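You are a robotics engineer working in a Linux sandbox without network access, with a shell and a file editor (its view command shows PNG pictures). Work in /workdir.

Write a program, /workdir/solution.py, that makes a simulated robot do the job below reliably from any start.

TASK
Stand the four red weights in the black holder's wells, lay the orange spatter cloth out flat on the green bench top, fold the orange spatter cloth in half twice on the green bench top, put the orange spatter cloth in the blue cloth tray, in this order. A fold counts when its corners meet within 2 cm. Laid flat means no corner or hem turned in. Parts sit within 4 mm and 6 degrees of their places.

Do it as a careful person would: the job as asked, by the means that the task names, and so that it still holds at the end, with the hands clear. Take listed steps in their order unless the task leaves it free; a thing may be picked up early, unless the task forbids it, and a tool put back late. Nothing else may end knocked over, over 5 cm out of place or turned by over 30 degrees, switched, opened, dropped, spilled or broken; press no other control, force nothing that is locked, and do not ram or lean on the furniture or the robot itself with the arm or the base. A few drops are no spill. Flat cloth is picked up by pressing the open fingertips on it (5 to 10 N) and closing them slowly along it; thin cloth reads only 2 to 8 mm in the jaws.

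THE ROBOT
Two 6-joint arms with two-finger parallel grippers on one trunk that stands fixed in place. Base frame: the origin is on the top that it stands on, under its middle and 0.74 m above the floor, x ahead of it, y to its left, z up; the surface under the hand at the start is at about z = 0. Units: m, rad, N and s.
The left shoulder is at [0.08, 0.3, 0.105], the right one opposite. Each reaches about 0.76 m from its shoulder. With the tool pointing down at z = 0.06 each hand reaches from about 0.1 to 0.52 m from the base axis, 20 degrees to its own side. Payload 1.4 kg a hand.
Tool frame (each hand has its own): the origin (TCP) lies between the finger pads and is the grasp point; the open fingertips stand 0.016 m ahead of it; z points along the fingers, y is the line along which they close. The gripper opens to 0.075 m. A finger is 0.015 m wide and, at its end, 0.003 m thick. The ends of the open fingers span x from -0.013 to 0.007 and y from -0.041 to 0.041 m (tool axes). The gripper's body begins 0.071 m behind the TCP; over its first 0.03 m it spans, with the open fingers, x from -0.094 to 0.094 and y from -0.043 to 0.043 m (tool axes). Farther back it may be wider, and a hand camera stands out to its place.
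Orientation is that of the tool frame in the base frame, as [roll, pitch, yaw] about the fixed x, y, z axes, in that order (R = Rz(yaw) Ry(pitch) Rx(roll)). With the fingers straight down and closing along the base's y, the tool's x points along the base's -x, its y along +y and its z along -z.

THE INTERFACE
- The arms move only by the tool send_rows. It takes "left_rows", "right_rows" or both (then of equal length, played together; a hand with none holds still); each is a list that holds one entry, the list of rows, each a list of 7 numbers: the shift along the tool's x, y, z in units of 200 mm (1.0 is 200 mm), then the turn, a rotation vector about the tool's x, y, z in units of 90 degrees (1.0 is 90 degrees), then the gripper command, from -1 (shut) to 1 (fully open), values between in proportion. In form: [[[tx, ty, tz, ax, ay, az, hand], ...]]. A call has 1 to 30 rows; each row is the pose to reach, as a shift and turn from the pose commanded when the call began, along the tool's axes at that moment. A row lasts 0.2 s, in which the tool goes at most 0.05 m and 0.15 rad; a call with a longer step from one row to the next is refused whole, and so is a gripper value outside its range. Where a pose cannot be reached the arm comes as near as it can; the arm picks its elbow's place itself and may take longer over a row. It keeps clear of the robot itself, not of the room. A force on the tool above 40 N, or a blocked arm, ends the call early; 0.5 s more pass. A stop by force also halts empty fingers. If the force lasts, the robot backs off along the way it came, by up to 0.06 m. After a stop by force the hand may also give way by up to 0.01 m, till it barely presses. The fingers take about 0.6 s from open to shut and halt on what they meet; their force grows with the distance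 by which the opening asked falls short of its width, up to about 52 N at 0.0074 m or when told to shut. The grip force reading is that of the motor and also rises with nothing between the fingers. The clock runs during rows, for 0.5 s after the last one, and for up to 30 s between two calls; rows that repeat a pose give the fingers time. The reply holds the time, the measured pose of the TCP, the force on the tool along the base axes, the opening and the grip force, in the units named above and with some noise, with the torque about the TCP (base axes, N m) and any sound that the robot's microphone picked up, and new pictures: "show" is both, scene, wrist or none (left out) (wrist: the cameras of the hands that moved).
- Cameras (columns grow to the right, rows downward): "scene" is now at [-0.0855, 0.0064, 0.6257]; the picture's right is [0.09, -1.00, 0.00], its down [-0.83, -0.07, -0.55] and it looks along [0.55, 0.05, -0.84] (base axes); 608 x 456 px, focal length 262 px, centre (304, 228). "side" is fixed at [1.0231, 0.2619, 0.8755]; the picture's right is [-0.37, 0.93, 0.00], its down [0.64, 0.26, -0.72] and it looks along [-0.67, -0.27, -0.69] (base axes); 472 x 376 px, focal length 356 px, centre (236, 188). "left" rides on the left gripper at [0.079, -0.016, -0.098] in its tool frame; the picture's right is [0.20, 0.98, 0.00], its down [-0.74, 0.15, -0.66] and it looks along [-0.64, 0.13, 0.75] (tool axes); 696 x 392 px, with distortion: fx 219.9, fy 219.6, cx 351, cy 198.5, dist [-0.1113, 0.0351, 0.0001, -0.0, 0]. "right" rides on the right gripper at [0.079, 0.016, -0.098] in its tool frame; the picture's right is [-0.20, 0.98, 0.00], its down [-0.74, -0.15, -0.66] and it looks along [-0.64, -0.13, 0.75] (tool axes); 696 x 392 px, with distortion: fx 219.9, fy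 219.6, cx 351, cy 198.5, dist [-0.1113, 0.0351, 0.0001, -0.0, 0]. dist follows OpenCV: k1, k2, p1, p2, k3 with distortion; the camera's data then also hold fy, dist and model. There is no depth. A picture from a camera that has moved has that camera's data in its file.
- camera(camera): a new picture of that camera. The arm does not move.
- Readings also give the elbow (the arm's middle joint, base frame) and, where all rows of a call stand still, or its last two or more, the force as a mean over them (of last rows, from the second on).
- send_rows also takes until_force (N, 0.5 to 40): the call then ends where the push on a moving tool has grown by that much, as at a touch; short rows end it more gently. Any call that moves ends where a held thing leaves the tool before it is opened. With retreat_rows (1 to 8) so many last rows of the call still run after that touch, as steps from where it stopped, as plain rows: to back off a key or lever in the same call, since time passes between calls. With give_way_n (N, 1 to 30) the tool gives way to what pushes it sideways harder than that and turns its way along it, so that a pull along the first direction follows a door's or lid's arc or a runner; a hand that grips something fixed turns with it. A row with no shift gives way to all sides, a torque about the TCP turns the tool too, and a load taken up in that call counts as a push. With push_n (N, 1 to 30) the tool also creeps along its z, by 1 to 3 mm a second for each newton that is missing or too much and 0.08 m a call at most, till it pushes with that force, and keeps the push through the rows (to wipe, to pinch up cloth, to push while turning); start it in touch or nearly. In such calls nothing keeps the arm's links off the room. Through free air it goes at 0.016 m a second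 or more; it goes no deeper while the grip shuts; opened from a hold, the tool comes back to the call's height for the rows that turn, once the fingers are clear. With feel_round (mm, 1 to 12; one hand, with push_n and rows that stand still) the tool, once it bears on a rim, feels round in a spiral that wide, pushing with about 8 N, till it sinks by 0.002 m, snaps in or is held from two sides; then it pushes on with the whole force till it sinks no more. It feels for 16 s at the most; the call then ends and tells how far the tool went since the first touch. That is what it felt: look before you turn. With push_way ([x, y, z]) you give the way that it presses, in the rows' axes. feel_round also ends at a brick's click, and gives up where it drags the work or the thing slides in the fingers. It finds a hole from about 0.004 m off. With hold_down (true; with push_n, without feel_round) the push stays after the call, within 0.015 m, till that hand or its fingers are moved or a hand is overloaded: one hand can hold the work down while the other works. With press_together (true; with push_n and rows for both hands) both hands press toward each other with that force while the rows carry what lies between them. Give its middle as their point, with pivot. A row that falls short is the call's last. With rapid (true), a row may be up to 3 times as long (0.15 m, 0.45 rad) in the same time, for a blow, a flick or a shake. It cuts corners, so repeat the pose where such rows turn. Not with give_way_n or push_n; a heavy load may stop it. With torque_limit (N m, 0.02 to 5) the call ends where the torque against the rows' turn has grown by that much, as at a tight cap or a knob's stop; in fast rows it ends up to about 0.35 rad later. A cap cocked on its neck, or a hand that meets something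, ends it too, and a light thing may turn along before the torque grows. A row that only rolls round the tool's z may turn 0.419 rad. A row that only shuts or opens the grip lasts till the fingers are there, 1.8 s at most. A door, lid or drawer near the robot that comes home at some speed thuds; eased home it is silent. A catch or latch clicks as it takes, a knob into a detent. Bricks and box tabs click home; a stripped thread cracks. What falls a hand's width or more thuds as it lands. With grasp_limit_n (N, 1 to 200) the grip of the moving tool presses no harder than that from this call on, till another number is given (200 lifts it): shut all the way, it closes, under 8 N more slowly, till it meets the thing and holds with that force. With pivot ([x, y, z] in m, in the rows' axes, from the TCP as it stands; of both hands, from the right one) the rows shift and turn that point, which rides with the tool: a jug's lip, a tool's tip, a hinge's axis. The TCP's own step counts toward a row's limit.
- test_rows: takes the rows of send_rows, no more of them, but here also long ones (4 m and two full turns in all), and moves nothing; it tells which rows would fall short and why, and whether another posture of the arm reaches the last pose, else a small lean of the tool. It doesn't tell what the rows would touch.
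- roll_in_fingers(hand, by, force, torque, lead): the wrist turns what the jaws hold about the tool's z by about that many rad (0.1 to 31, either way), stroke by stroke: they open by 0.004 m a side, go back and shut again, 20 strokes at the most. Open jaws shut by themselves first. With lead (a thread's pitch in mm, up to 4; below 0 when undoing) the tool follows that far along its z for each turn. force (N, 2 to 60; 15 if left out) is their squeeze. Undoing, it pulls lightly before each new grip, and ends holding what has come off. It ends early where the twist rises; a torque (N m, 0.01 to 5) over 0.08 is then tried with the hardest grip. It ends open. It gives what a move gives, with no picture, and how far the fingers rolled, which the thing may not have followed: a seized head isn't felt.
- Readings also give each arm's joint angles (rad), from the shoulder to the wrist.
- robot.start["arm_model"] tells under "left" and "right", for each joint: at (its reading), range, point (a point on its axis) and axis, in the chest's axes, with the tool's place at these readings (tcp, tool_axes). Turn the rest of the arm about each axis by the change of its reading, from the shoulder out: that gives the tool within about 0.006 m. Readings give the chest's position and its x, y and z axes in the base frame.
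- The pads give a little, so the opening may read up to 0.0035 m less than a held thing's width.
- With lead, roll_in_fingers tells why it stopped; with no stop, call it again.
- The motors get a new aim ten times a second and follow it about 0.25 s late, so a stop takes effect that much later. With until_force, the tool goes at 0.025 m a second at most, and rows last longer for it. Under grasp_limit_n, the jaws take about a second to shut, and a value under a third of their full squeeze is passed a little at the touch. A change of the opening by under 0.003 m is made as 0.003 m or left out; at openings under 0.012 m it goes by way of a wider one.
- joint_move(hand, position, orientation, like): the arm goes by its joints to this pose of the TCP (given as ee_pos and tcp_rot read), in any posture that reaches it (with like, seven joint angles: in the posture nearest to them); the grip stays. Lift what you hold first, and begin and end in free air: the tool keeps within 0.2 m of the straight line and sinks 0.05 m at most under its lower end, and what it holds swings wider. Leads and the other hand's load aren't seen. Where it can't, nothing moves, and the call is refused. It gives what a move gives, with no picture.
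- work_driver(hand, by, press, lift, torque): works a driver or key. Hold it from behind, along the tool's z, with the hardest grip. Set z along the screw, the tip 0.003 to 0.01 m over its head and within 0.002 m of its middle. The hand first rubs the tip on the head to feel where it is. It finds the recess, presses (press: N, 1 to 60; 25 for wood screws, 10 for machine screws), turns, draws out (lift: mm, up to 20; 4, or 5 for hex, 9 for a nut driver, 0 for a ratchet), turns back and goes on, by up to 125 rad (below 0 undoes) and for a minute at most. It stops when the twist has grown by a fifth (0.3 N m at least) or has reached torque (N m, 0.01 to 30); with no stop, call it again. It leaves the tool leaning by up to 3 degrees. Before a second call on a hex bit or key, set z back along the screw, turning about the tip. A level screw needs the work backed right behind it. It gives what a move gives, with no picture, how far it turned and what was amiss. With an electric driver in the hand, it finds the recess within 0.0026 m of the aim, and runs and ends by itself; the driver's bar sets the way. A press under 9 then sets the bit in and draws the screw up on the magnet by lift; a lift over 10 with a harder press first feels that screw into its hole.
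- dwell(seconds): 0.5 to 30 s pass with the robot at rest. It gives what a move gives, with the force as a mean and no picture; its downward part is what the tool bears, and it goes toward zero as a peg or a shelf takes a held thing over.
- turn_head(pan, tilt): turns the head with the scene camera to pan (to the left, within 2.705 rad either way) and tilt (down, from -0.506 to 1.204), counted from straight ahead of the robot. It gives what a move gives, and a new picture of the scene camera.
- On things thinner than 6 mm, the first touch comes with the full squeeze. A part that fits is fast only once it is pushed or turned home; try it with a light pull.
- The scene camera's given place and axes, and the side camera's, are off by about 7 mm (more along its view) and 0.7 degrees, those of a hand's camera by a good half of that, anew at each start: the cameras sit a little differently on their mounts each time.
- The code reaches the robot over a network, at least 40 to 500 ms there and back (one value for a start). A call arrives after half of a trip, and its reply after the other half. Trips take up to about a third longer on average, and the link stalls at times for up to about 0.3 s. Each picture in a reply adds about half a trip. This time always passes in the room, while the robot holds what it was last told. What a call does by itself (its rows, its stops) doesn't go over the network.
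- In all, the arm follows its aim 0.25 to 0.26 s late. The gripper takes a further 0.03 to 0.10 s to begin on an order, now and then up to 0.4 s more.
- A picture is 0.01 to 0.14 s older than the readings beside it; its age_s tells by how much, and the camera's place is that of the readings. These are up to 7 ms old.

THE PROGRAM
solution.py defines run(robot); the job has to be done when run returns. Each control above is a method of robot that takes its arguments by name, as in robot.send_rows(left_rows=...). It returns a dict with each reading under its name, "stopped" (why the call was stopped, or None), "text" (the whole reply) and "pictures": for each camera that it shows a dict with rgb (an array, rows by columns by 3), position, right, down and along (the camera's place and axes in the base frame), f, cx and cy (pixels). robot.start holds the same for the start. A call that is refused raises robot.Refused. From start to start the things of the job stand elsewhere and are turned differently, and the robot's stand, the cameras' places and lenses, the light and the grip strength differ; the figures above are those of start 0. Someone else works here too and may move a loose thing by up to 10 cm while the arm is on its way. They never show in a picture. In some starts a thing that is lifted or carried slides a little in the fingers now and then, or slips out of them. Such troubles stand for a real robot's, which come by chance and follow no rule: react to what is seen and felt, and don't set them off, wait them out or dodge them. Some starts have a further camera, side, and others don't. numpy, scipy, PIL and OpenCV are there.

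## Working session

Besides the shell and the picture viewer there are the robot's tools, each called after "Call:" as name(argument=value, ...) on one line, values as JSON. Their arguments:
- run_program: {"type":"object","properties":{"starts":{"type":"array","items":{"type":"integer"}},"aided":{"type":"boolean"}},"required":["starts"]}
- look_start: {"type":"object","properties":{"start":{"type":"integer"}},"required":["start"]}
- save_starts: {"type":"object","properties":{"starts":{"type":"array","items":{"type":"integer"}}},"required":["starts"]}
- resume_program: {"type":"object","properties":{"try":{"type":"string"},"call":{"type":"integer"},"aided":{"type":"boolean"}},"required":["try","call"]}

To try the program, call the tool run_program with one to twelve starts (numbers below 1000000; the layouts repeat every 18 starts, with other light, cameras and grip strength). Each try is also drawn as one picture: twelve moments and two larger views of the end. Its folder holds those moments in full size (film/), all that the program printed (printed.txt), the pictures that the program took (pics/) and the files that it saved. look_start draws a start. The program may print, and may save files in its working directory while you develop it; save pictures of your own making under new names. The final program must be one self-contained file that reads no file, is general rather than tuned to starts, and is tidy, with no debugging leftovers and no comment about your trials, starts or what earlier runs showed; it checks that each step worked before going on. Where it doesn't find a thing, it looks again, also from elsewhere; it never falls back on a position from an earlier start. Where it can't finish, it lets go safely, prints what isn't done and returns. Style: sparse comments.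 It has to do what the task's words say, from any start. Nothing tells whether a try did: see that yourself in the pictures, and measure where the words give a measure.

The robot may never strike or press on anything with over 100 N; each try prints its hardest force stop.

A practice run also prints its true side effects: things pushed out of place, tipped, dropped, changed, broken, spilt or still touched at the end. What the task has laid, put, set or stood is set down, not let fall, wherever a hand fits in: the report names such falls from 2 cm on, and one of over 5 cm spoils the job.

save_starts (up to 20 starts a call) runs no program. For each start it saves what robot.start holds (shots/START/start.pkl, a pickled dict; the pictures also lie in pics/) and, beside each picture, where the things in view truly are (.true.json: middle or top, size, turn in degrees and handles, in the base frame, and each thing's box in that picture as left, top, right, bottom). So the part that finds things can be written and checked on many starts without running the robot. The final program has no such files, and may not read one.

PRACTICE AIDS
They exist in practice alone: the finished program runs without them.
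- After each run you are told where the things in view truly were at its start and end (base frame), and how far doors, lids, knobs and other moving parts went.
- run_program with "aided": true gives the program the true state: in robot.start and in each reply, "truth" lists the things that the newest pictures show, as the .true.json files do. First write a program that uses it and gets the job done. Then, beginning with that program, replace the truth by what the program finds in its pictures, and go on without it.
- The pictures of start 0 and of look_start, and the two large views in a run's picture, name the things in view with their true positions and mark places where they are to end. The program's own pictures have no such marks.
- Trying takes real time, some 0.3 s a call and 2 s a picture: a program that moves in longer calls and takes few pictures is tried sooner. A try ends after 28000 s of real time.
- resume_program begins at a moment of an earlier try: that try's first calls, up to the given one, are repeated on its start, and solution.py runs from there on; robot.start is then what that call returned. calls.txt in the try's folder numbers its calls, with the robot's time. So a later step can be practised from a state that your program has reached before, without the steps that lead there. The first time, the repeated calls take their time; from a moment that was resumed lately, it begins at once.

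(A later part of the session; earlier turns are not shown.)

```bash
cd /workdir && cat src/2_vision.py src/2_vision_cloth.py
```

```text
# ---------------------------------------------------------------- pictures

class View:
    """A picture with its colour classes and its camera's corrected pose."""

    def __init__(self, picture, arm=None):
        self.rgb = picture['rgb']
        self.focal = np.array([picture['f'], picture.get('fy', picture['f'])])
        self.centre = np.array([picture['cx'], picture['cy']]) - .5
        self.bend = picture.get('dist', (0., 0.))[:2]
        if arm:
            self.q = arm.q
            self.mount(arm)
        else:
            self.place = np.array(picture['position'])
            self.axes = Rotation.from_matrix([picture[k] for k in ('right', 'down', 'along')]).as_matrix()
        r, g, b = cv2.GaussianBlur(self.rgb.astype(np.float32), (0, 0), .7).transpose(2, 0, 1)
        warm, cold = (r - g) / (r + g + 10), (b - g) / (b + g + 10)
        self.light = (r + g + b) / 3
        self.masks = {'green': (warm < -.08) & (cold < .08), 'blue': (warm < -.1) & (cold > .12),
                      'red': (warm > .35) & (cold > -.17), 'orange': (warm > .14) & (cold < -.17),
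                      'grey': (np.abs(warm) < .1) & (np.abs(cold) < .17)}
        dim = self.masks['green'] & (g < .5 * np.median(np.r_[g[self.masks['green']], 0]))
        self.masks['black'] = self.masks['grey'] & (self.light < 130) | dim
        self.masks['bench'] = self.masks['green'] & ~dim
        self.contrast = {'blue': g - b, 'red': g - r, 'orange': g - r, 'grey': g - r, 'black': 1.7 * g - r}

    def mount(self, arm, error=None):
        self.hand = p, R = arm.true(self.q, error)[:2]
        self.place, self.axes = p + R @ arm.lens_place, arm.lens_turn @ R.T

    def corrected(self, error):
        view = object.__new__(View)
        view.__dict__.update(self.__dict__)
        view.place, view.axes = self.place + error[3:] @ self.axes, turn(error[:3]) @ self.axes
        return view

    def project(self, points):
        local = (points - self.place) @ self.axes.T
        flat = local[..., :2] / np.maximum(local[..., 2:], 1e-3)
        r2 = (flat ** 2).sum(-1, keepdims=True)
        return flat * (1 + self.bend[0] * r2 + self.bend[1] * r2 ** 2) * self.focal + self.centre

    def rays(self, pixels):
        flat = seen = (pixels - self.centre) / self.focal
        for _ in range(10):
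            r2 = (flat ** 2).sum(-1, keepdims=True)
            flat = seen / (1 + self.bend[0] * r2 + self.bend[1] * r2 ** 2)
        return np.concatenate([flat, np.ones_like(flat[..., :1])], -1) @ self.axes

    def on_level(self, pixels, z=0.):
        rays = self.rays(pixels)
        return (self.place + rays * (z - self.place[2]) / np.minimum(rays[..., 2:], -1e-3))[..., :2]

    def blobs(self, colour, least):
        count, labels, stats, _ = cv2.connectedComponentsWithStats(self.masks[colour].astype(np.uint8))
        return [np.argwhere(labels == k)[:, ::-1] for k in range(1, count) if stats[k, cv2.CC_STAT_AREA] >= least]


class Chart:
    """A picture seen from above, on one level."""

    def __init__(self, view, z=0., cell=.005, low=(-.1, -.85), high=(.8, .85)):
        self.view, self.low, self.cell = view, np.array(low), cell
        x, y = (np.arange(a, b, cell) for a, b in zip(low, high))
        points = np.stack(np.broadcast_arrays(x[None], y[:, None], z), -1)
        self.pixels = np.clip(view.project(points), -9999, 9999).astype(np.float32)

    def __getitem__(self, colour):
        return cv2.remap(self.view.masks[colour].astype(np.float32), self.pixels, None, cv2.INTER_LINEAR)

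    def points(self, cells):
        return self.low + self.cell * np.asarray(cells)

    def cells(self, points):
        return (points - self.low) / self.cell

    def room(self, free, points):
        """How far the points lie inside a mask."""
        mask = np.pad(free[1:-1, 1:-1].astype(np.uint8), 1)
        return self.cell * sample(cv2.distanceTransform(mask, cv2.DIST_L2, 5), self.cells(points))


def sample(image, pixels):
    return map_coordinates(image.astype(np.float32), [pixels[..., 1], pixels[..., 0]], order=1)


Box = namedtuple('Box', 'colour top foot height')
HOLDER = Box('black', np.array([.1435, .1435]), np.array([.1435, .1435]), .017)
TRAY = Box('blue', np.array([.281, .281]), np.array([.274, .274]), .026)
PLATE = Box('grey', np.array([.07, .198]), np.array([.07, .198]), .002)
WELL_PITCH, WELL_FLOOR = .073, .005
DISC_RADIUS, DISC_HEIGHT, KNOB_HEIGHT, KNOB_WIDTH = .02, .012, .043, .021
CLOTH_SIDE = .41
BLEED = {'red': .8, 'orange': 0.}  # pixels by which bright colours spread beyond their edges


def wells_of(holder):
    return square(holder, holder[2], WELL_PITCH)


def box_outline(box, pose, eye, level=0.):
    """Colour, points and anticlockwise tangents of a box's outline as seen from the eye."""
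    points, tangents = [], []
    for k in range(4):
        out = towards(pose[2] + k * np.pi / 2)
        beyond = (eye[:2] - pose[:2]) @ out - box.top[k % 2] / 2
        shows_foot = beyond * box.height / (eye[2] - box.height) > (box.top - box.foot)[k % 2] / 2
        size, z = (box.foot, 0.) if shows_foot else (box.top, box.height)
        along = np.linspace(-.42, .42, 20)[:, None] * size[1 - k % 2] * across(out)
        points.append(np.c_[pose[:2] + out * size[k % 2] / 2 + along, np.full(20, z + level)])
        tangents.append(np.tile(at(across(out), 0), (20, 1)))
    return box.colour, np.vstack(points), np.vstack(tangents)


def disc_outline(foot, eye, sunk=False):
    low, high = np.linspace(-1.3, 1.3, 15), np.linspace(1.75, 2.2, 3)
    rim = towards(bearing(eye - foot) + np.r_[low, high, -high]).T
    points = np.c_[DISC_RADIUS * rim, np.r_[np.full(15, sunk * DISC_HEIGHT), np.full(6, DISC_HEIGHT)]]
    return 'red', foot + points, np.c_[across(rim), np.zeros(len(rim))]


def cloth_outline(corners, z):
    hems = np.roll(corners, -1, 0) - corners
    points = (corners[:, None] + np.linspace(.05, .95, 30)[:, None] * hems[:, None]).reshape(-1, 2)
    return 'orange', np.c_[points, np.full(120, z)], np.c_[np.repeat(unit(hems), 30, 0), np.zeros(120)]


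def outline_pixels(view, outline):
    pixels = view.project(outline[1])
    return pixels, across(unit(view.project(outline[1] + 1e-4 * outline[2]) - pixels))


def borders(view, colour):
    return view.masks[colour], ~view.masks[colour] if colour in BLEED else view.masks['bench']


def best_shift(view, outline, reach):
    pixels, normals = outline_pixels(view, outline)
    steps = np.arange(-reach, reach + 1, 2)
    shifts = np.array(list(itertools.product(steps, steps)))
    inside, outside = borders(view, outline[0])
    score = sum((sample(inside, pixels + shifts[:, None] - d * normals)
                 * sample(outside, pixels + shifts[:, None] + d * normals)).sum(1) for d in (4, 8))
    return shifts[np.argmax(score - .05 * norm(shifts))]


def find_edges(view, outline, reach, shift=0):
    pixels, normals = outline_pixels(view, outline)
    pixels = pixels + shift
    steps = np.arange(-reach - 3, reach + 3.01, .5)
    lines = pixels[:, None] + steps[None, :, None] * normals[:, None]
    inside, outside = (sample(mask, lines) > .7 for mask in borders(view, outline[0]))
    profile = sample(view.contrast[outline[0]], lines)
    slope = profile[:, 2:] - profile[:, :-2]
    valid = slope[:, 5:-5] * inside[:, :-12] * outside[:, 12:]
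    near = valid.argmax(1)[:, None] + 5 + np.arange(-4, 5)
    weight = np.maximum(np.take_along_axis(slope, near, 1), 0) ** 2 + 1e-9
    offset = (weight * steps[1:-1][near]).sum(1) / weight.sum(1) - BLEED.get(outline[0], 0.)
    limits = np.array(view.rgb.shape[1::-1]) - 1
    seen = ((lines[:, [0, -1]] > 0) & (lines[:, [0, -1]] < limits)).all((1, 2))
    return pixels + offset[:, None] * normals, normals, seen & (valid.max(1) > 2)


def fit_outlines(sights, guess, spread, reaches, search=0):
    """Fits the numbers that sights(x) turns into (view, outline) pairs; also counts each outline's matches."""
    x = guess = np.array(guess, float)
    for reach in reaches:
        found = [find_edges(view, outline, reach, best_shift(view, outline, search) if search else 0)
                 for view, outline in sights(x)]
        search, soft = 0, max(.4, reach / 3)

        def misses(x):
            return [((view.project(outline[1]) - pixels) * normals).sum(1)[good]
                    for (view, outline), (pixels, normals, good) in zip(sights(x), found)]

        def cost(z):
            miss = np.concatenate(misses(guess + z * spread))
            return np.r_[np.sign(miss) * soft * np.sqrt(np.log1p((miss / (soft * stretch)) ** 2)) * stretch, .6 * z]

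        for stretch in (10, 1) if reach > 6 else (1,):
            x = guess + spread * least_squares(cost, (x - guess) / spread, max_nfev=8).x
    return x, [int((np.abs(miss) < 1.2).sum()) for miss in misses(x)]


def find_box(view, box):
    """Rough pose of a square thing on the bench, or None."""
    chart = Chart(view, box.height / 2)
    inside, green = chart[box.colour], chart['green']
    half, best = box.top[0] / 2, (0, None)
    steps = np.arange(-int(1.6 * half / chart.cell), int(1.6 * half / chart.cell) + 1) * chart.cell
    for yaw in np.arange(-np.pi / 4, np.pi / 4, .07):
        x, y = np.meshgrid(steps, steps)
        out = np.maximum(np.abs(x * np.cos(yaw) + y * np.sin(yaw)), np.abs(y * np.cos(yaw) - x * np.sin(yaw))) - half
        core, ring = (out < 0) * 1., ((out > .002) & (out < .022)) * 1.
        filled = cv2.filter2D(inside, -1, core / core.sum()) - 2 * cv2.filter2D(green, -1, core / core.sum())
        score = np.maximum(filled, 0) * cv2.filter2D(green, -1, ring / ring.sum())
        if score.max() > best[0]:
            best = score.max(), np.r_[chart.points(np.unravel_index(score.argmax(), score.shape)[::-1]), yaw]
    return best[1] if best[0] > .15 else None


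def find_fingertip(view, expected):
    """The pixel of a fingertip in front of a plain coloured ground, or None."""
    x, y = np.round(expected).astype(int) - 26
    patch = cv2.GaussianBlur(view.rgb[y:y + 56, x:x + 52].astype(np.float32), (0, 0), .8)
    chroma = patch - patch.mean(2, keepdims=True)
    contrast = chroma @ unit(np.median(chroma[:30].reshape(-1, 3), 0))
    ground, finger = np.percentile(contrast, 60), np.percentile(contrast[-10:], 8)
    if ground - finger < 7:
        return None
    mask = cv2.resize(contrast, None, fx=4, fy=4, interpolation=cv2.INTER_CUBIC) < (ground + finger) / 2
    _, labels, stats, _ = cv2.connectedComponentsWithStats(mask.astype(np.uint8))
    rows, columns = np.nonzero(labels == 1 + stats[1:, cv2.CC_STAT_AREA].argmax())
    top = rows.min()
    if top < 12 or top > 175 or not (14 < (rows == top + 16).sum() < 56 and (rows == top + 48).sum() < 95):
        return None
    return np.array([x + (columns[rows < top + 6].mean() - 1.5) / 4, y + (top - 1.5) / 4])


class Patch:
    """The cloth's silhouette on one level, as far as a picture shows it."""

    def __init__(self, view, centre=(.35, 0.), half=(.45, .8), z=.002):
        self.chart = chart = Chart(view, z, .002, np.subtract(centre, half), np.add(centre, half))
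        count, labels, stats, _ = cv2.connectedComponentsWithStats((chart['orange'] > .5).astype(np.uint8))
        areas = stats[:, cv2.CC_STAT_AREA] * (np.arange(count) > 0)
        self.mask = (areas >= max(.15 * areas.max(), 40))[labels].astype(np.uint8)
        self.points = chart.points(np.argwhere(self.mask)[:, ::-1])
        self.area = len(self.points) * chart.cell ** 2
        contours = cv2.findContours(self.mask, cv2.RETR_EXTERNAL, cv2.CHAIN_APPROX_NONE)[0]
        self.cells = np.vstack([np.zeros((0, 1, 2), int), *contours])[:, 0]
        self.rim = chart.points(self.cells)

    def inward(self, point, radius=.045):
        return unit(self.points[norm(self.points - point) < radius].mean(0) - point)

    def tips(self):
        """The points that stick out, each with the share of cloth round it: a quarter at a right angle."""
        x, y = self.cells.T
        fills = []
        for size in (21, 41):
            disc = cv2.getStructuringElement(cv2.MORPH_ELLIPSE, (size, size)).astype(np.float32)
            fills.append(cv2.filter2D(self.mask.astype(np.float32), -1, disc / disc.sum())[y, x])
        fill, tips = np.mean(fills, 0), []
        for k in np.argsort(fill):
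            if fill[k] < .42 and fill[k] <= fill[norm(self.rim - self.rim[k]) < .025].min() and all(
                    norm(self.rim[k] - tip) > .025 for tip, _ in tips):
                tips.append((self.rim[k], fill[k]))
        return tips


class Sheet:
    """The cloth as a quadrilateral; its depth runs along its yaw, its width across."""

    def __init__(self, view, patch):
        centre, size, angle = cv2.minAreaRect(patch.rim.astype(np.float32))
        quarters = round(angle / 90)
        box = square(np.array(centre), np.radians(angle - 90 * quarters), size[::-1] if quarters % 2 else size)
        self.corners = corners = fit_outlines(lambda x: [(view, cloth_outline(x.reshape(4, 2), .002))], box.ravel(), .01,
                                              (5, 3, 2))[0].reshape(4, 2)
        hems = np.roll(corners, -1, 0) - corners
        self.depths, self.widths = norm(hems[::2]), norm(hems[1::2])
        self.centre, self.yaw = corners.mean(0), bearing(hems[0] - hems[2] - across(hems[1] - hems[3]))
        outline = (corners[:, None] + np.linspace(0, 1, 100)[:, None] * hems[:, None]).reshape(-1, 2)
        gaps = norm(outline[:, None] - patch.rim)
        self.flaw = max(gaps.min(0).max(), gaps.min(1).max())

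    def measures(self, depth, width, flaw):
        return (self.flaw < flaw and depth[0] < self.depths.min() and self.depths.max() < depth[1]
                and width[0] < self.widths.min() and self.widths.max() < width[1])

    def seen_by(self, view, size, doubt):
        """The corners in the terms of a hand's readings, from that hand's picture."""
        def corners(x):
            return square(self.centre, self.yaw, size + x[6:])

        x, counts = fit_outlines(lambda x: [(view.corrected(x[:6]), cloth_outline(corners(x), .002))], np.zeros(8),
                                 np.r_[[.015] * 3, [.012] * 3, doubt], (20, 10, 4, 2))
        seen, tip = view.corrected(x[:6]), view.hand[0] + TIP * view.hand[1][:, 2]
        drift = (seen.place + view.axes @ (tip - view.place) @ seen.axes - tip)[:2]
        if counts[0] < 35 or norm(drift) > .025:
            raise Stopped('the cloth is not where it was')
        return corners(x) - drift
```

```bash
cd /workdir && cat src/3_setup.py src/4_weights.py
```

```text
# ---------------------------------------------------------------- calibration and survey

FINGERTIPS = np.array([[.0065, -.0395, TIP], [.0065, .0395, TIP]])


class Bench:
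    """Where the holder and the tray stand, and the calibration that rests on them."""

    def __init__(self, rig):
        self.rig = rig
        self.view = self.holder = self.tray = self.edge = self.holder_arm = self.tray_arm = None

    def calibrate(self):
        rig = self.rig
        for arm in rig.arms:
            p = arm.pose[0]
            rig.anchor(arm, at(p, .14), tool(arm.heading(p), .2))
        for heading, tilt in ((1.45, 1.), (1.1, .9), (1.7, 1.1)):
            rig.park(*rig.arms, heading=heading)
            view = View(rig.call('turn_head', pan=0., tilt=tilt)['pictures']['scene'])
            if self.calibrate_scene(view) and self.calibrate_lenses() and self.calibrate_arms():
                return
        raise Unfinished('the holder and the tray could not be measured')

    def calibrate_scene(self, view):
        rough = find_box(view, HOLDER), find_box(view, TRAY)
        if rough[0] is None or rough[1] is None:
            return False

        def sights(x):
            seen = view.corrected(x[:6])
            boxes = [(HOLDER, x[6:9]), (TRAY, x[9:])] + [(PLATE, at(arm.base - .001, 0)) for arm in self.rig.arms]
            return [(seen, box_outline(box, pose, view.place)) for box, pose in boxes]

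        spread = np.r_[[.012] * 3, .007, .007, .012, [.03, .03, .1] * 2]
        x, counts = fit_outlines(sights, np.r_[np.zeros(6), rough[0], rough[1]], spread, (8, 4, 2))
        self.rig.scene_error, self.holder, self.tray = x[:6], x[6:9], x[9:]
        self.view = view.corrected(x[:6])
        self.holder_arm, self.tray_arm = sorted(self.rig.arms, key=lambda arm: norm(arm.base - self.holder[:2]))
        self.edge = self.far_edge(self.view)
        return min(counts[:2]) >= 25

    @staticmethod
    def far_edge(view):
        chart = Chart(view, 0., .002, (.3, -.25), (.85, .25))
        green = cv2.morphologyEx((chart['green'] > .5).astype(np.uint8), cv2.MORPH_OPEN, np.ones((7, 7)))
        return chart.low[0] + chart.cell * np.percentile((green * np.arange(green.shape[1])).max(1), 60)

    def plain_views(self, arm):
        """Poses in which both fingertips stand out against the bench or the tray, the best first."""
        chart = Chart(self.view)
        headings, reaches = (x.ravel() for x in np.meshgrid(np.arange(-1.3, .55, .1) * -arm.side, np.arange(.2, .37, .02)))
        out = towards(headings).T
        spots = arm.base + reaches[:, None] * out
        room = np.min([sum(chart.room(chart[colour] > .5, spots + .03 * out + side * across(out))
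                           for colour in ('green', 'blue')) for side in (-.06, .06)], 0)
        return [(at(spots[k], .075), tool(headings[k])) for k in np.argsort(-room)]

    def calibrate_lenses(self):
        rig = self.rig
        waiting = {arm: self.plain_views(arm) for arm in rig.arms}
        for k in (0, 4, 12):
            rig.move({arm: rig.route(arm, *poses[k]) for arm, poses in waiting.items()}, look=True)
            waiting = {arm: poses for arm, poses in waiting.items() if not self.calibrate_lens(arm, rig.views[arm])}
            if not waiting:
                return True
        return False

    @staticmethod
    def calibrate_lens(arm, view):
        tips = view.hand[0] + FINGERTIPS @ view.hand[1].T
        pixels = [find_fingertip(view, expected) for expected in view.project(tips)]
        if pixels[0] is None or pixels[1] is None:
            return False
        fit = least_squares(lambda x: np.r_[(view.project(tips - x) - pixels).ravel(), 80 * x], np.zeros(3))
        if np.abs(fit.fun).max() > 2.5:
            return False
        arm.lens_place = arm.lens_place + view.hand[1].T @ fit.x
        return True

    def calibrate_arms(self):
        rig = self.rig
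        targets = {self.tray_arm: (TRAY, self.tray), self.holder_arm: (HOLDER, self.holder)}
        views = {arm: [] for arm in rig.arms}
        for back, aside, z, lean, swivel in ((.04, -.03, .12, .1, .7), (.03, 0, .1, 0., 0.), (.01, 0, .1, .45, 0.),
                                             (.04, .08, .12, .1, -.8)):
            plans = {}
            for arm, (_, pose) in targets.items():
                out = unit(pose[:2] - arm.base)
                reach = np.clip(norm(pose[:2] - arm.base) - back, .19, .33)
                p = at(arm.base + reach * out - arm.side * aside * across(out), z)
                R = tool(arm.heading(p), lean, -arm.side * swivel)
                plans[arm] = [Step(p, R)] if views[arm] else rig.route(arm, p, R)
            rig.move(plans, look=True, rest=2)
            for arm in rig.arms:
                views[arm].append(rig.views[arm])
        return all([self.calibrate_joints(arm, views[arm], *targets[arm]) for arm in rig.arms])

    @staticmethod
    def calibrate_joints(arm, views, box, pose):
        eyes = []
        for view in views:
            view.mount(arm)
            eyes.append(view.place)

        def sights(x):
            for view, eye in zip(views, eyes):
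                view.mount(arm, x[:9])
                yield view, box_outline(box, x[9:], eye)

        spread = np.r_[.012, .01, .01, .06, .04, .04, [.004] * 3, .0012, .0012, .004]
        x, counts = fit_outlines(sights, np.r_[np.zeros(9), pose], spread, (14, 8, 4, 2), search=40)
        if sorted(counts)[1] < 18:
            return False
        arm.error = x[:9]
        return True

    def survey(self):
        """A scene picture, in which the holder and the tray are found anew if they have moved."""
        view = self.view = self.rig.look()
        self.holder, self.tray = (self.follow(view, box, pose) for box, pose in ((HOLDER, self.holder), (TRAY, self.tray)))
        return view

    @staticmethod
    def follow(view, box, pose):
        def fit(guess):
            return fit_outlines(lambda x: [(view, box_outline(box, x, view.place))], guess, np.array([.01, .01, .05]), (4, 2))

        x, count = fit(pose)
        if count[0] >= 40:
            return x if norm(x[:2] - pose[:2]) > .003 else pose
        rough = find_box(view, box)
        if rough is not None:
            x, again = fit(rough)
            if again[0] > max(25, count[0] + 10):
                return x
        return pose

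    @property
    def wells(self):
        return wells_of(self.holder)

    @property
    def obstacles(self):
        return [(self.holder, HOLDER.top[0], .052), (self.tray, TRAY.top[0], TRAY.height)]

    def room(self, points):
        return min(outside(pose, size, points).min() for pose, size, _ in self.obstacles)

    def lane(self, margin):
        """The range of y between the holder and the tray, less a margin on each side as far as there is room."""
        spans = sorted(square(pose, pose[2], size)[:, 1].tolist() for pose, size, _ in self.obstacles)
        low, high = max(spans[0]), min(spans[1])
        return min(low + margin, (low + high) / 2), max(high - margin, (low + high) / 2)


# ---------------------------------------------------------------- weights

CARRY_HEIGHT = .031


class Weights:
    """Stands the weights in the wells, one at a time, guided by the hand's camera."""

    def __init__(self, rig, bench):
        self.rig, self.bench, self.arm = rig, bench, bench.holder_arm
        self.seated = set()
        self.foot = self.lean = None

    def stand_all(self):
        rig = self.rig
        for _ in range(18):
            rig.park(*rig.arms)
            found = self.find(self.bench.survey(), 20)
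            wells = self.bench.wells
            self.seated = {k for k in self.seated if any(norm(xy - wells[k]) < .02 for xy in found)}
            if len(self.seated) == 4:
                return
            try:
                loose = self.loose(found) or self.search()
                if loose:
                    self.fetch(min(loose, key=lambda xy: norm(xy - self.bench.holder[:2])), found)
            except Stopped:
                rig.recover(self.arm)
        raise Unfinished('not all weights stand in the wells')

    def find(self, view, least):
        found = []
        for blob in view.blobs('red', least):
            high, low = (np.median(view.on_level(blob, z), 0) for z in (.02, .01))
            if norm(low - self.bench.holder[:2]) < .6:
                found.append(high if self.on_holder(high) else low)
        return found

    def on_holder(self, xy):
        return outside(self.bench.holder, HOLDER.top[0], xy) < .008

    def loose(self, found):
        return [xy for xy in found if all(norm(xy - self.bench.wells[k]) > .02 for k in self.seated)]

    def search(self):
        arm = self.arm
        for heading in (-.5, 0., .5, 1.):
            heading *= -arm.side
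            step = at(arm.base + .36 * towards(heading), .15), tool(heading, .3)
            loose = self.loose(self.find(self.rig.go(arm, *self.rig.route(arm, *step), look=True), 60))
            if loose:
                return loose
        return []

    def axes_at(self, xy):
        """The hand's axes, swivelled where its camera would meet the arm's base."""
        arm = self.arm
        options = [tool(arm.heading(xy) + swivel * arm.side, self.lean) for swivel in (0, -.5, .5, -1., 1., -1.4, 1.4)]
        inner = at(xy - .008 * unit(xy - arm.base), KNOB_HEIGHT)
        return next((R for R in options if arm.has_room(inner, R)), options[0])

    def hand_at(self, xy, z, back=0.):
        R = self.axes_at(xy)
        return at(xy, z) - back * R[:, 2], R

    def holding_at(self, xy, z):
        R = self.axes_at(xy)
        return at(xy, z) - R @ self.foot, R

    def fetch(self, xy, found):
        rig, arm = self.rig, self.arm
        for attempt in range(4):
            self.lean = arm.least_lean([at(xy + .01 * unit(xy - arm.base), z) for z in (.03, .09)], start=.07)
            if self.lean is None:
                raise Unfinished('a weight is out of reach')
            steps = rig.route(arm, *self.hand_at(xy, KNOB_HEIGHT, .055))
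            view = rig.go(arm, *steps[-1 if attempt else 0:], Step(jaw=.052), look=True)
            near = self.loose(self.find(view, 120))
            if not near:
                return
            xy, aimed = min(near, key=lambda other: norm(other - xy)), xy
            if norm(xy - aimed) < .015:
                break
        else:
            return
        wells = self.bench.wells
        if self.on_holder(xy):
            if not self.check(view, norm(wells - xy).argmin()) and self.grip(at(xy, WELL_FLOOR + .006)):
                self.set_aside()
            return
        foot = self.foot_in(view, xy)
        others = [other for other in found + near if norm(other - xy) > .03]
        rest = np.mean(self.loose(others) + [xy], 0)
        free = [k for k in set(range(4)) - self.seated if arm.reaches(*self.hand_at(wells[k], KNOB_HEIGHT + WELL_FLOOR))]
        if not self.grip(foot):
            return
        if free:
            k = max(free, key=lambda k: norm(wells[k] - rest))
            self.carry(wells[k], others)
            self.seat(k)
        else:
            self.set_aside()

    @staticmethod
    def foot_in(view, xy):
        """A standing weight's foot; its size in the picture tells how far the outstretched arm has sagged."""
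        foot = fit_outlines(lambda x: [(view, disc_outline(x, view.place))], at(xy, .003), np.array([.008, .008, .004]),
                            (6, 4, 2), search=10)[0]
        return foot + (view.place - foot) * (np.clip(foot[2], -.001, .011) - foot[2]) / (view.place[2] - foot[2])

    def grip(self, foot):
        rig, arm = self.rig, self.arm
        z = foot[2] + KNOB_HEIGHT
        aim, R = self.hand_at(foot[:2], z)
        for _ in range(2):
            rig.go(arm, Step(aim - .025 * R[:, 2], R), Step(aim, pace=.01), rest=2)
            miss = at(foot, z) - arm.pose[0]
            if norm(miss) < .0035:
                break
            aim = aim + miss
        rig.go(arm, Step(jaw=.02, rows=3), Step(jaw=0., rows=3))
        p, R = arm.pose
        self.foot = R.T @ (foot - p) * [1, 0, 1]
        if abs(arm.width - KNOB_WIDTH) > .005:
            self.release()
            return False
        return True

    def carry(self, goal, others):
        """Goes round the other things, low over the bench, and over them only if there is no way round."""
        arm, view = self.arm, self.bench.view
        start = arm.pose[0][:2]
        cloth = np.argwhere(view.masks['orange'][::3, ::3])[:, ::-1] * 3.
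        things = np.vstack([view.on_level(cloth, .02), np.reshape(others, (-1, 2))])
        things = things[norm(things - start) < .5]
        wanted = min(.044, norm(things - start).min(initial=1.) - .002)
        inner = min(.18, norm(np.array([start, goal]) - arm.base).min() - .012)
        grid = np.mgrid[-.2:.21:.02, -.2:.21:.02].reshape(2, -1).T + (start + goal) / 2
        paths = [[goal]] + [[via, goal] for via in grid[np.argsort(norm(grid - start) + norm(grid - goal))]]
        for path in paths:
            if all(gap_to_path(things, a, b) > wanted and gap_to_path(arm.base[None], a, b) > inner
                   and arm.reaches(*self.holding_at(b, CARRY_HEIGHT)) for a, b in zip([start] + path, path)):
                z = CARRY_HEIGHT
                break
        else:
            path, z = [goal], .062
        self.rig.go(arm, Step(arm.goal[0] + UP * (z - (arm.goal[0] + arm.goal[1] @ self.foot)[2]), pace=.015),
                    *(Step(*self.holding_at(xy, z), pace=.025) for xy in path))
        if arm.width < KNOB_WIDTH / 2:
            raise Stopped('the weight slipped out')

    def set_aside(self):
        rig, arm = self.rig, self.arm
        chart = Chart(self.bench.view)
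        spots = np.array([arm.base + reach * towards(heading)
                          for reach in (.24, .3, .36, .42) for heading in np.arange(-1.1, 1.15, .1)])
        spot = spots[np.argmax(np.minimum(chart.room(chart['green'] > .5, spots), .06) - .05 * norm(spots - arm.pose[0][:2]))]
        self.carry(spot, self.bench.wells[list(self.seated)])
        rig.go(arm, Step(*self.holding_at(spot, 0.), press=7., pace=.008), rest=3)
        self.release()

    def release(self):
        p, R = self.arm.goal
        return self.rig.go(self.arm, Step(press=0., rows=2), Step(jaw=.045, rows=4), Step(p + .015 * UP, pace=.01),
                           Step(p + .015 * UP - .03 * R[:, 2]), look=True)

    def holder_in(self, view):
        """The wells' floors as this picture shows them."""
        guess = np.r_[self.bench.holder, 0.]
        x, count = fit_outlines(lambda x: [(view, box_outline(HOLDER, x[:3], view.place, x[3]))], guess,
                                np.array([.004, .004, .015, .002]), (8, 4, 2))
        x = x if count[0] >= 12 else guess
        return np.c_[wells_of(x), np.full(4, x[3] + WELL_FLOOR)]

    def offset(self, view, k):
        """From the held weight's foot to the floor of its well."""
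        well = self.holder_in(view)[k]
        p, R = view.hand
        foot, count = fit_outlines(lambda x: [(view, disc_outline(x, view.place))], p + R @ self.foot, .003, (5, 3, 2),
                                   search=16)
        if count[0] >= 10:
            self.foot = R.T @ (foot - p)
        return well - (p + R @ self.foot)

    def seat(self, k):
        """Each correction comes down the same way again, so that the joints' friction repeats itself."""
        rig, arm = self.rig, self.arm
        depth = HOLDER.height - WELL_FLOOR
        aim, R = self.holding_at(self.bench.wells[k], HOLDER.height + .006)
        swing = at(.006 * across(unit(aim[:2] - arm.base)), .02)
        for attempt in range(10):
            view = rig.go(arm, Step(aim + swing, R, press=0.), Step(aim + .012 * UP, pace=.005), Step(aim, pace=.005),
                          rest=2, look=True)
            offset = self.offset(view, k)
            aim = aim + offset + (depth + .005) * UP
            if norm(offset[:2]) > .0011 + .0002 * attempt or offset[2] > -depth - .0015:
                continue
            floor = arm.pose[0][2] + offset[2]
            rig.go(arm, Step(arm.goal[0] + at(offset[:2] / 2, offset[2]), pace=.005), rest=2)
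            if arm.pose[0][2] > floor + depth / 2:
                round_ = [Step(arm.goal[0] + at(radius * towards(angle), 0))
                          for radius in (.003, .005) for angle in np.arange(6) * np.pi / 3]
                rig.go(arm, *round_, Step(arm.goal[0]))
            if arm.pose[0][2] < floor + depth / 2:
                self.check(self.release(), k)
                return
        self.set_aside()

    def check(self, view, k):
        well = self.holder_in(view)[k]
        xy, count = fit_outlines(lambda x: [(view, disc_outline(at(x, well[2]), view.place, sunk=True))],
                                 well[:2], .004, (5, 3))
        red = norm(view.on_level(np.argwhere(view.masks['red'])[:, ::-1], well[2] + DISC_HEIGHT) - xy)
        upright = ((red > DISC_RADIUS + .005) & (red < .04)).sum() < .03 * (red < .04).sum()
        if count[0] >= 12 and norm(xy - well[:2]) < .004 and upright:
            self.seated.add(k)
        return k in self.seated
```

```bash
cd /workdir && cat src/5_hands.py
```

```text
# ---------------------------------------------------------------- handling cloth

class Hands:
    """Pinching, carrying and letting go of cloth. A grip's facing is 1 if the cloth lies ahead of the hand, else -1."""

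    def __init__(self, rig):
        self.rig = rig
        self.facing, self.roll, self.lean = {}, {}, {}

    @staticmethod
    def holds(arm):
        return arm.jaw == 0 and arm.width > .0006

    @staticmethod
    def toe(R):
        """The lowest point of the fingers' ends, from the TCP."""
        return R @ [.001 - .006 * np.clip(R[2, 0] / .08, -1, 1), 0., TIP]

    def touching(self, point, R, height=0.):
        return at(point, height) - self.toe(R)

    def can_touch(self, arm, point, R):
        return all(arm.reaches(self.touching(point, R, height), R) for height in (0., .04))

    def stance(self, arm, point, inward, slack=.6):
        """Cost, axes and facing of a hand with both fingertips on the bench, closing across the inward direction."""
        options = []
        for facing, off in itertools.product((1, -1), np.arange(-slack, slack + .01, .15)):
            heading = bearing(inward * facing) + off
            outward = np.cos(heading - arm.heading(point))
            if outward > -.4:
                options += [(abs(off) + .6 * abs(lean) + .1 * (1 - outward), heading, lean * np.sign(outward), facing)
                            for lean in np.arange(-.4, .75, .1)]
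        for cost, heading, lean, facing in sorted(options):
            if self.can_touch(arm, point, tool(heading, lean)):
                return cost, tool(heading, lean), facing
        return np.inf, None, 0

    def upright(self, arm, point, heading):
        """The least leaning axes with which the fingertips touch a point."""
        for lean in sorted(np.arange(-.6, .75, .1), key=abs):
            if self.can_touch(arm, point, tool(heading, lean)):
                return tool(heading, lean)
        raise Stopped('out of reach')

    @staticmethod
    def nearest_axes(arm, p, roll):
        """The tool's axes at p with the least lean and about this roll."""
        leans = np.arange(-.6, 1.9, .07)
        leans = leans[np.argsort(np.abs(leans - max(0., 3 * p[2] - .35) - .01))]
        for wanted in (roll, np.copysign(1.1, roll)):
            for lean in leans:
                R = tool(arm.heading(p), lean, wanted)
                if arm.reaches(p, R):
                    return R
        return tool(arm.heading(p), np.clip(3 * p[2] + .5, 0, 1.4), np.clip(roll, -1.4, 1.4))

    def hover(self, grips, height=.05):
        """Brings the open hands over their grips, each a point and the tool's axes; gives their pictures."""
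        self.rig.move({arm: self.rig.route(arm, self.touching(point, R, height), R)[:-1]
                       + [Step(self.touching(point, R, height), R, OPEN)] for arm, (point, R) in grips.items()}, look=True)
        return self.rig.views

    def press_on(self, grips, jaw, press, tries):
        """Sets the fingertips down, and again where the joints' friction has left them off their aim."""
        aims, waiting = dict(grips), list(grips)
        for attempt in range(tries):
            self.rig.move({arm: [Step(self.touching(*aims[arm], .014), aims[arm][1], jaw, 0.),
                                 Step(self.touching(*aims[arm]), pace=.007), Step(press=press, rows=2)] for arm in waiting})
            for arm in list(waiting):
                p, R = arm.pose
                miss = grips[arm][0] - (p + self.toe(R))[:2]
                if abs(miss @ R[:2, 1]) < .0045 / tries and norm(miss) < .012 / tries or attempt == tries - 1:
                    waiting.remove(arm)
                else:
                    aims[arm] = aims[arm][0] + miss, aims[arm][1]
            if not waiting:
                break
        return aims

    def pinch(self, grips, jaw=.042, press=8., tries=1, least=.0006):
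        """Gathers a ridge of cloth between the pressed fingertips; too thin a ridge is smoothed out again."""
        rig = self.rig
        aims = self.press_on(grips, jaw, press, tries)
        for force in (40., 45.):
            try:
                rig.grip(grips, [0., 0.], force)
            except Stopped:
                rig.move({arm: [Step(self.touching(*aim), aim[1], 0., press), Step(rows=3)] for arm, aim in aims.items()})
        if min(arm.width for arm in grips) < least:
            rig.grip(grips, [jaw / 2, jaw], 200.)
        rig.move({arm: [Step(press=0.), Step(self.touching(*aim, .025), pace=.012)] for arm, aim in aims.items()}, rest=0)
        for arm, (point, R) in grips.items():
            self.roll[arm] = wrap(bearing(-R[:, 0]) - arm.heading(point))
        self.confirm(grips)

    def confirm(self, arms):
        if not all(self.holds(arm) for arm in arms):
            raise Stopped('the cloth is not in the fingers')

    def carry(self, goals, pace=.035, rest=0):
        """goals: for each arm a place, and the bearing in which the cloth leaves its fingers there, or None."""
        starts = {arm: (arm.goal[0], self.roll[arm]) for arm in goals}
        shares = np.linspace(0, 1, 2 + int(max(norm(goals[arm][0] - starts[arm][0]) for arm in goals) / .07))[1:]
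        plans = {}
        for arm, (goal, body) in goals.items():
            start, roll = starts[arm]
            if body is not None:
                self.roll[arm] = np.clip(wrap(body + (self.facing[arm] < 0) * np.pi - arm.heading(goal)), -1.6, 1.6)
            path = [(start + share * (goal - start), roll + share * (self.roll[arm] - roll)) for share in shares]
            plans[arm] = [Step(p, self.nearest_axes(arm, p, roll), press=0., pace=pace) for p, roll in path]
        self.rig.move(plans, rest=rest)
        self.confirm(goals)

    def carry_both(self, x, y, z, span, behind=0., **options):
        self.carry({arm: (np.array([x, y + arm.side * span / 2, z]), -arm.side * (np.pi / 2 + behind))
                    for arm in self.rig.arms}, **options)

    def stretch(self, x, y, z):
        """Draws the hands apart until the cloth holds them back; gives their distance."""
        left, right = self.rig.arms
        span = np.clip(norm(left.pose[0] - right.pose[0]) - .03, .2, .48)
        self.carry_both(x, y, z, span)
        while span < .58:
            span += .03
            self.carry_both(x, y, z, span, pace=.012, rest=1)
            if span - norm(left.pose[0] - right.pose[0]) > .017:
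                break
        return norm(left.pose[0] - right.pose[0])

    def abreast(self, centre, yaw, span, tilt, pace=.03):
        """Steps for two hands that hold a fold across the yaw, with their fingers tilted towards it."""
        steps, line = {}, -across(towards(yaw))
        changes = sorted(itertools.product(np.arange(-.8, .85, .1), np.arange(-.5, .55, .1)),
                         key=lambda change: abs(change[0]) + 1.5 * abs(change[1]))
        for arm in self.rig.arms:
            p, facing = np.array(centre) - at(arm.side * span / 2 * line, 0), self.facing[arm]
            options = [turn(at(line, 0) * (tilt + more)) @ tool(bearing(line * arm.side * facing), (self.lean[arm] + lean) * facing)
                       for more, lean in changes]
            steps[arm] = Step(p, next((R for R in options if arm.reaches(p, R)), options[0]), press=0., pace=pace)
        return steps

    def together(self, *steps, rest=0):
        self.rig.move({arm: [step[arm] for step in steps] for arm in self.rig.arms}, rest=rest)
        self.confirm(self.rig.arms)

    def let_go(self, *arms):
        self.rig.move({arm: [Step(jaw=.055, rows=4), Step(arm.goal[0] + .06 * UP - .02 * arm.goal[1][:, 2])] for arm in arms},
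                      rest=0)

    def slide(self, strokes):
        """strokes: for each arm, the two points between which its shut fingers drag the cloth along the bench."""
        plans = {}
        for arm, points in strokes.items():
            start, end = ((point, self.upright(arm, point, 0.)) for point in points)
            plans[arm] = self.rig.route(arm, self.touching(*start, .04), start[1]) + [
                Step(jaw=0.), Step(self.touching(*start), pace=.01), Step(press=5., rows=2),
                Step(self.touching(*end), end[1], pace=.012), Step(rows=2), Step(press=0.),
                Step(self.touching(*end, .04), pace=.02), Step(jaw=.02)]
        self.rig.move(plans, rest=0)
```

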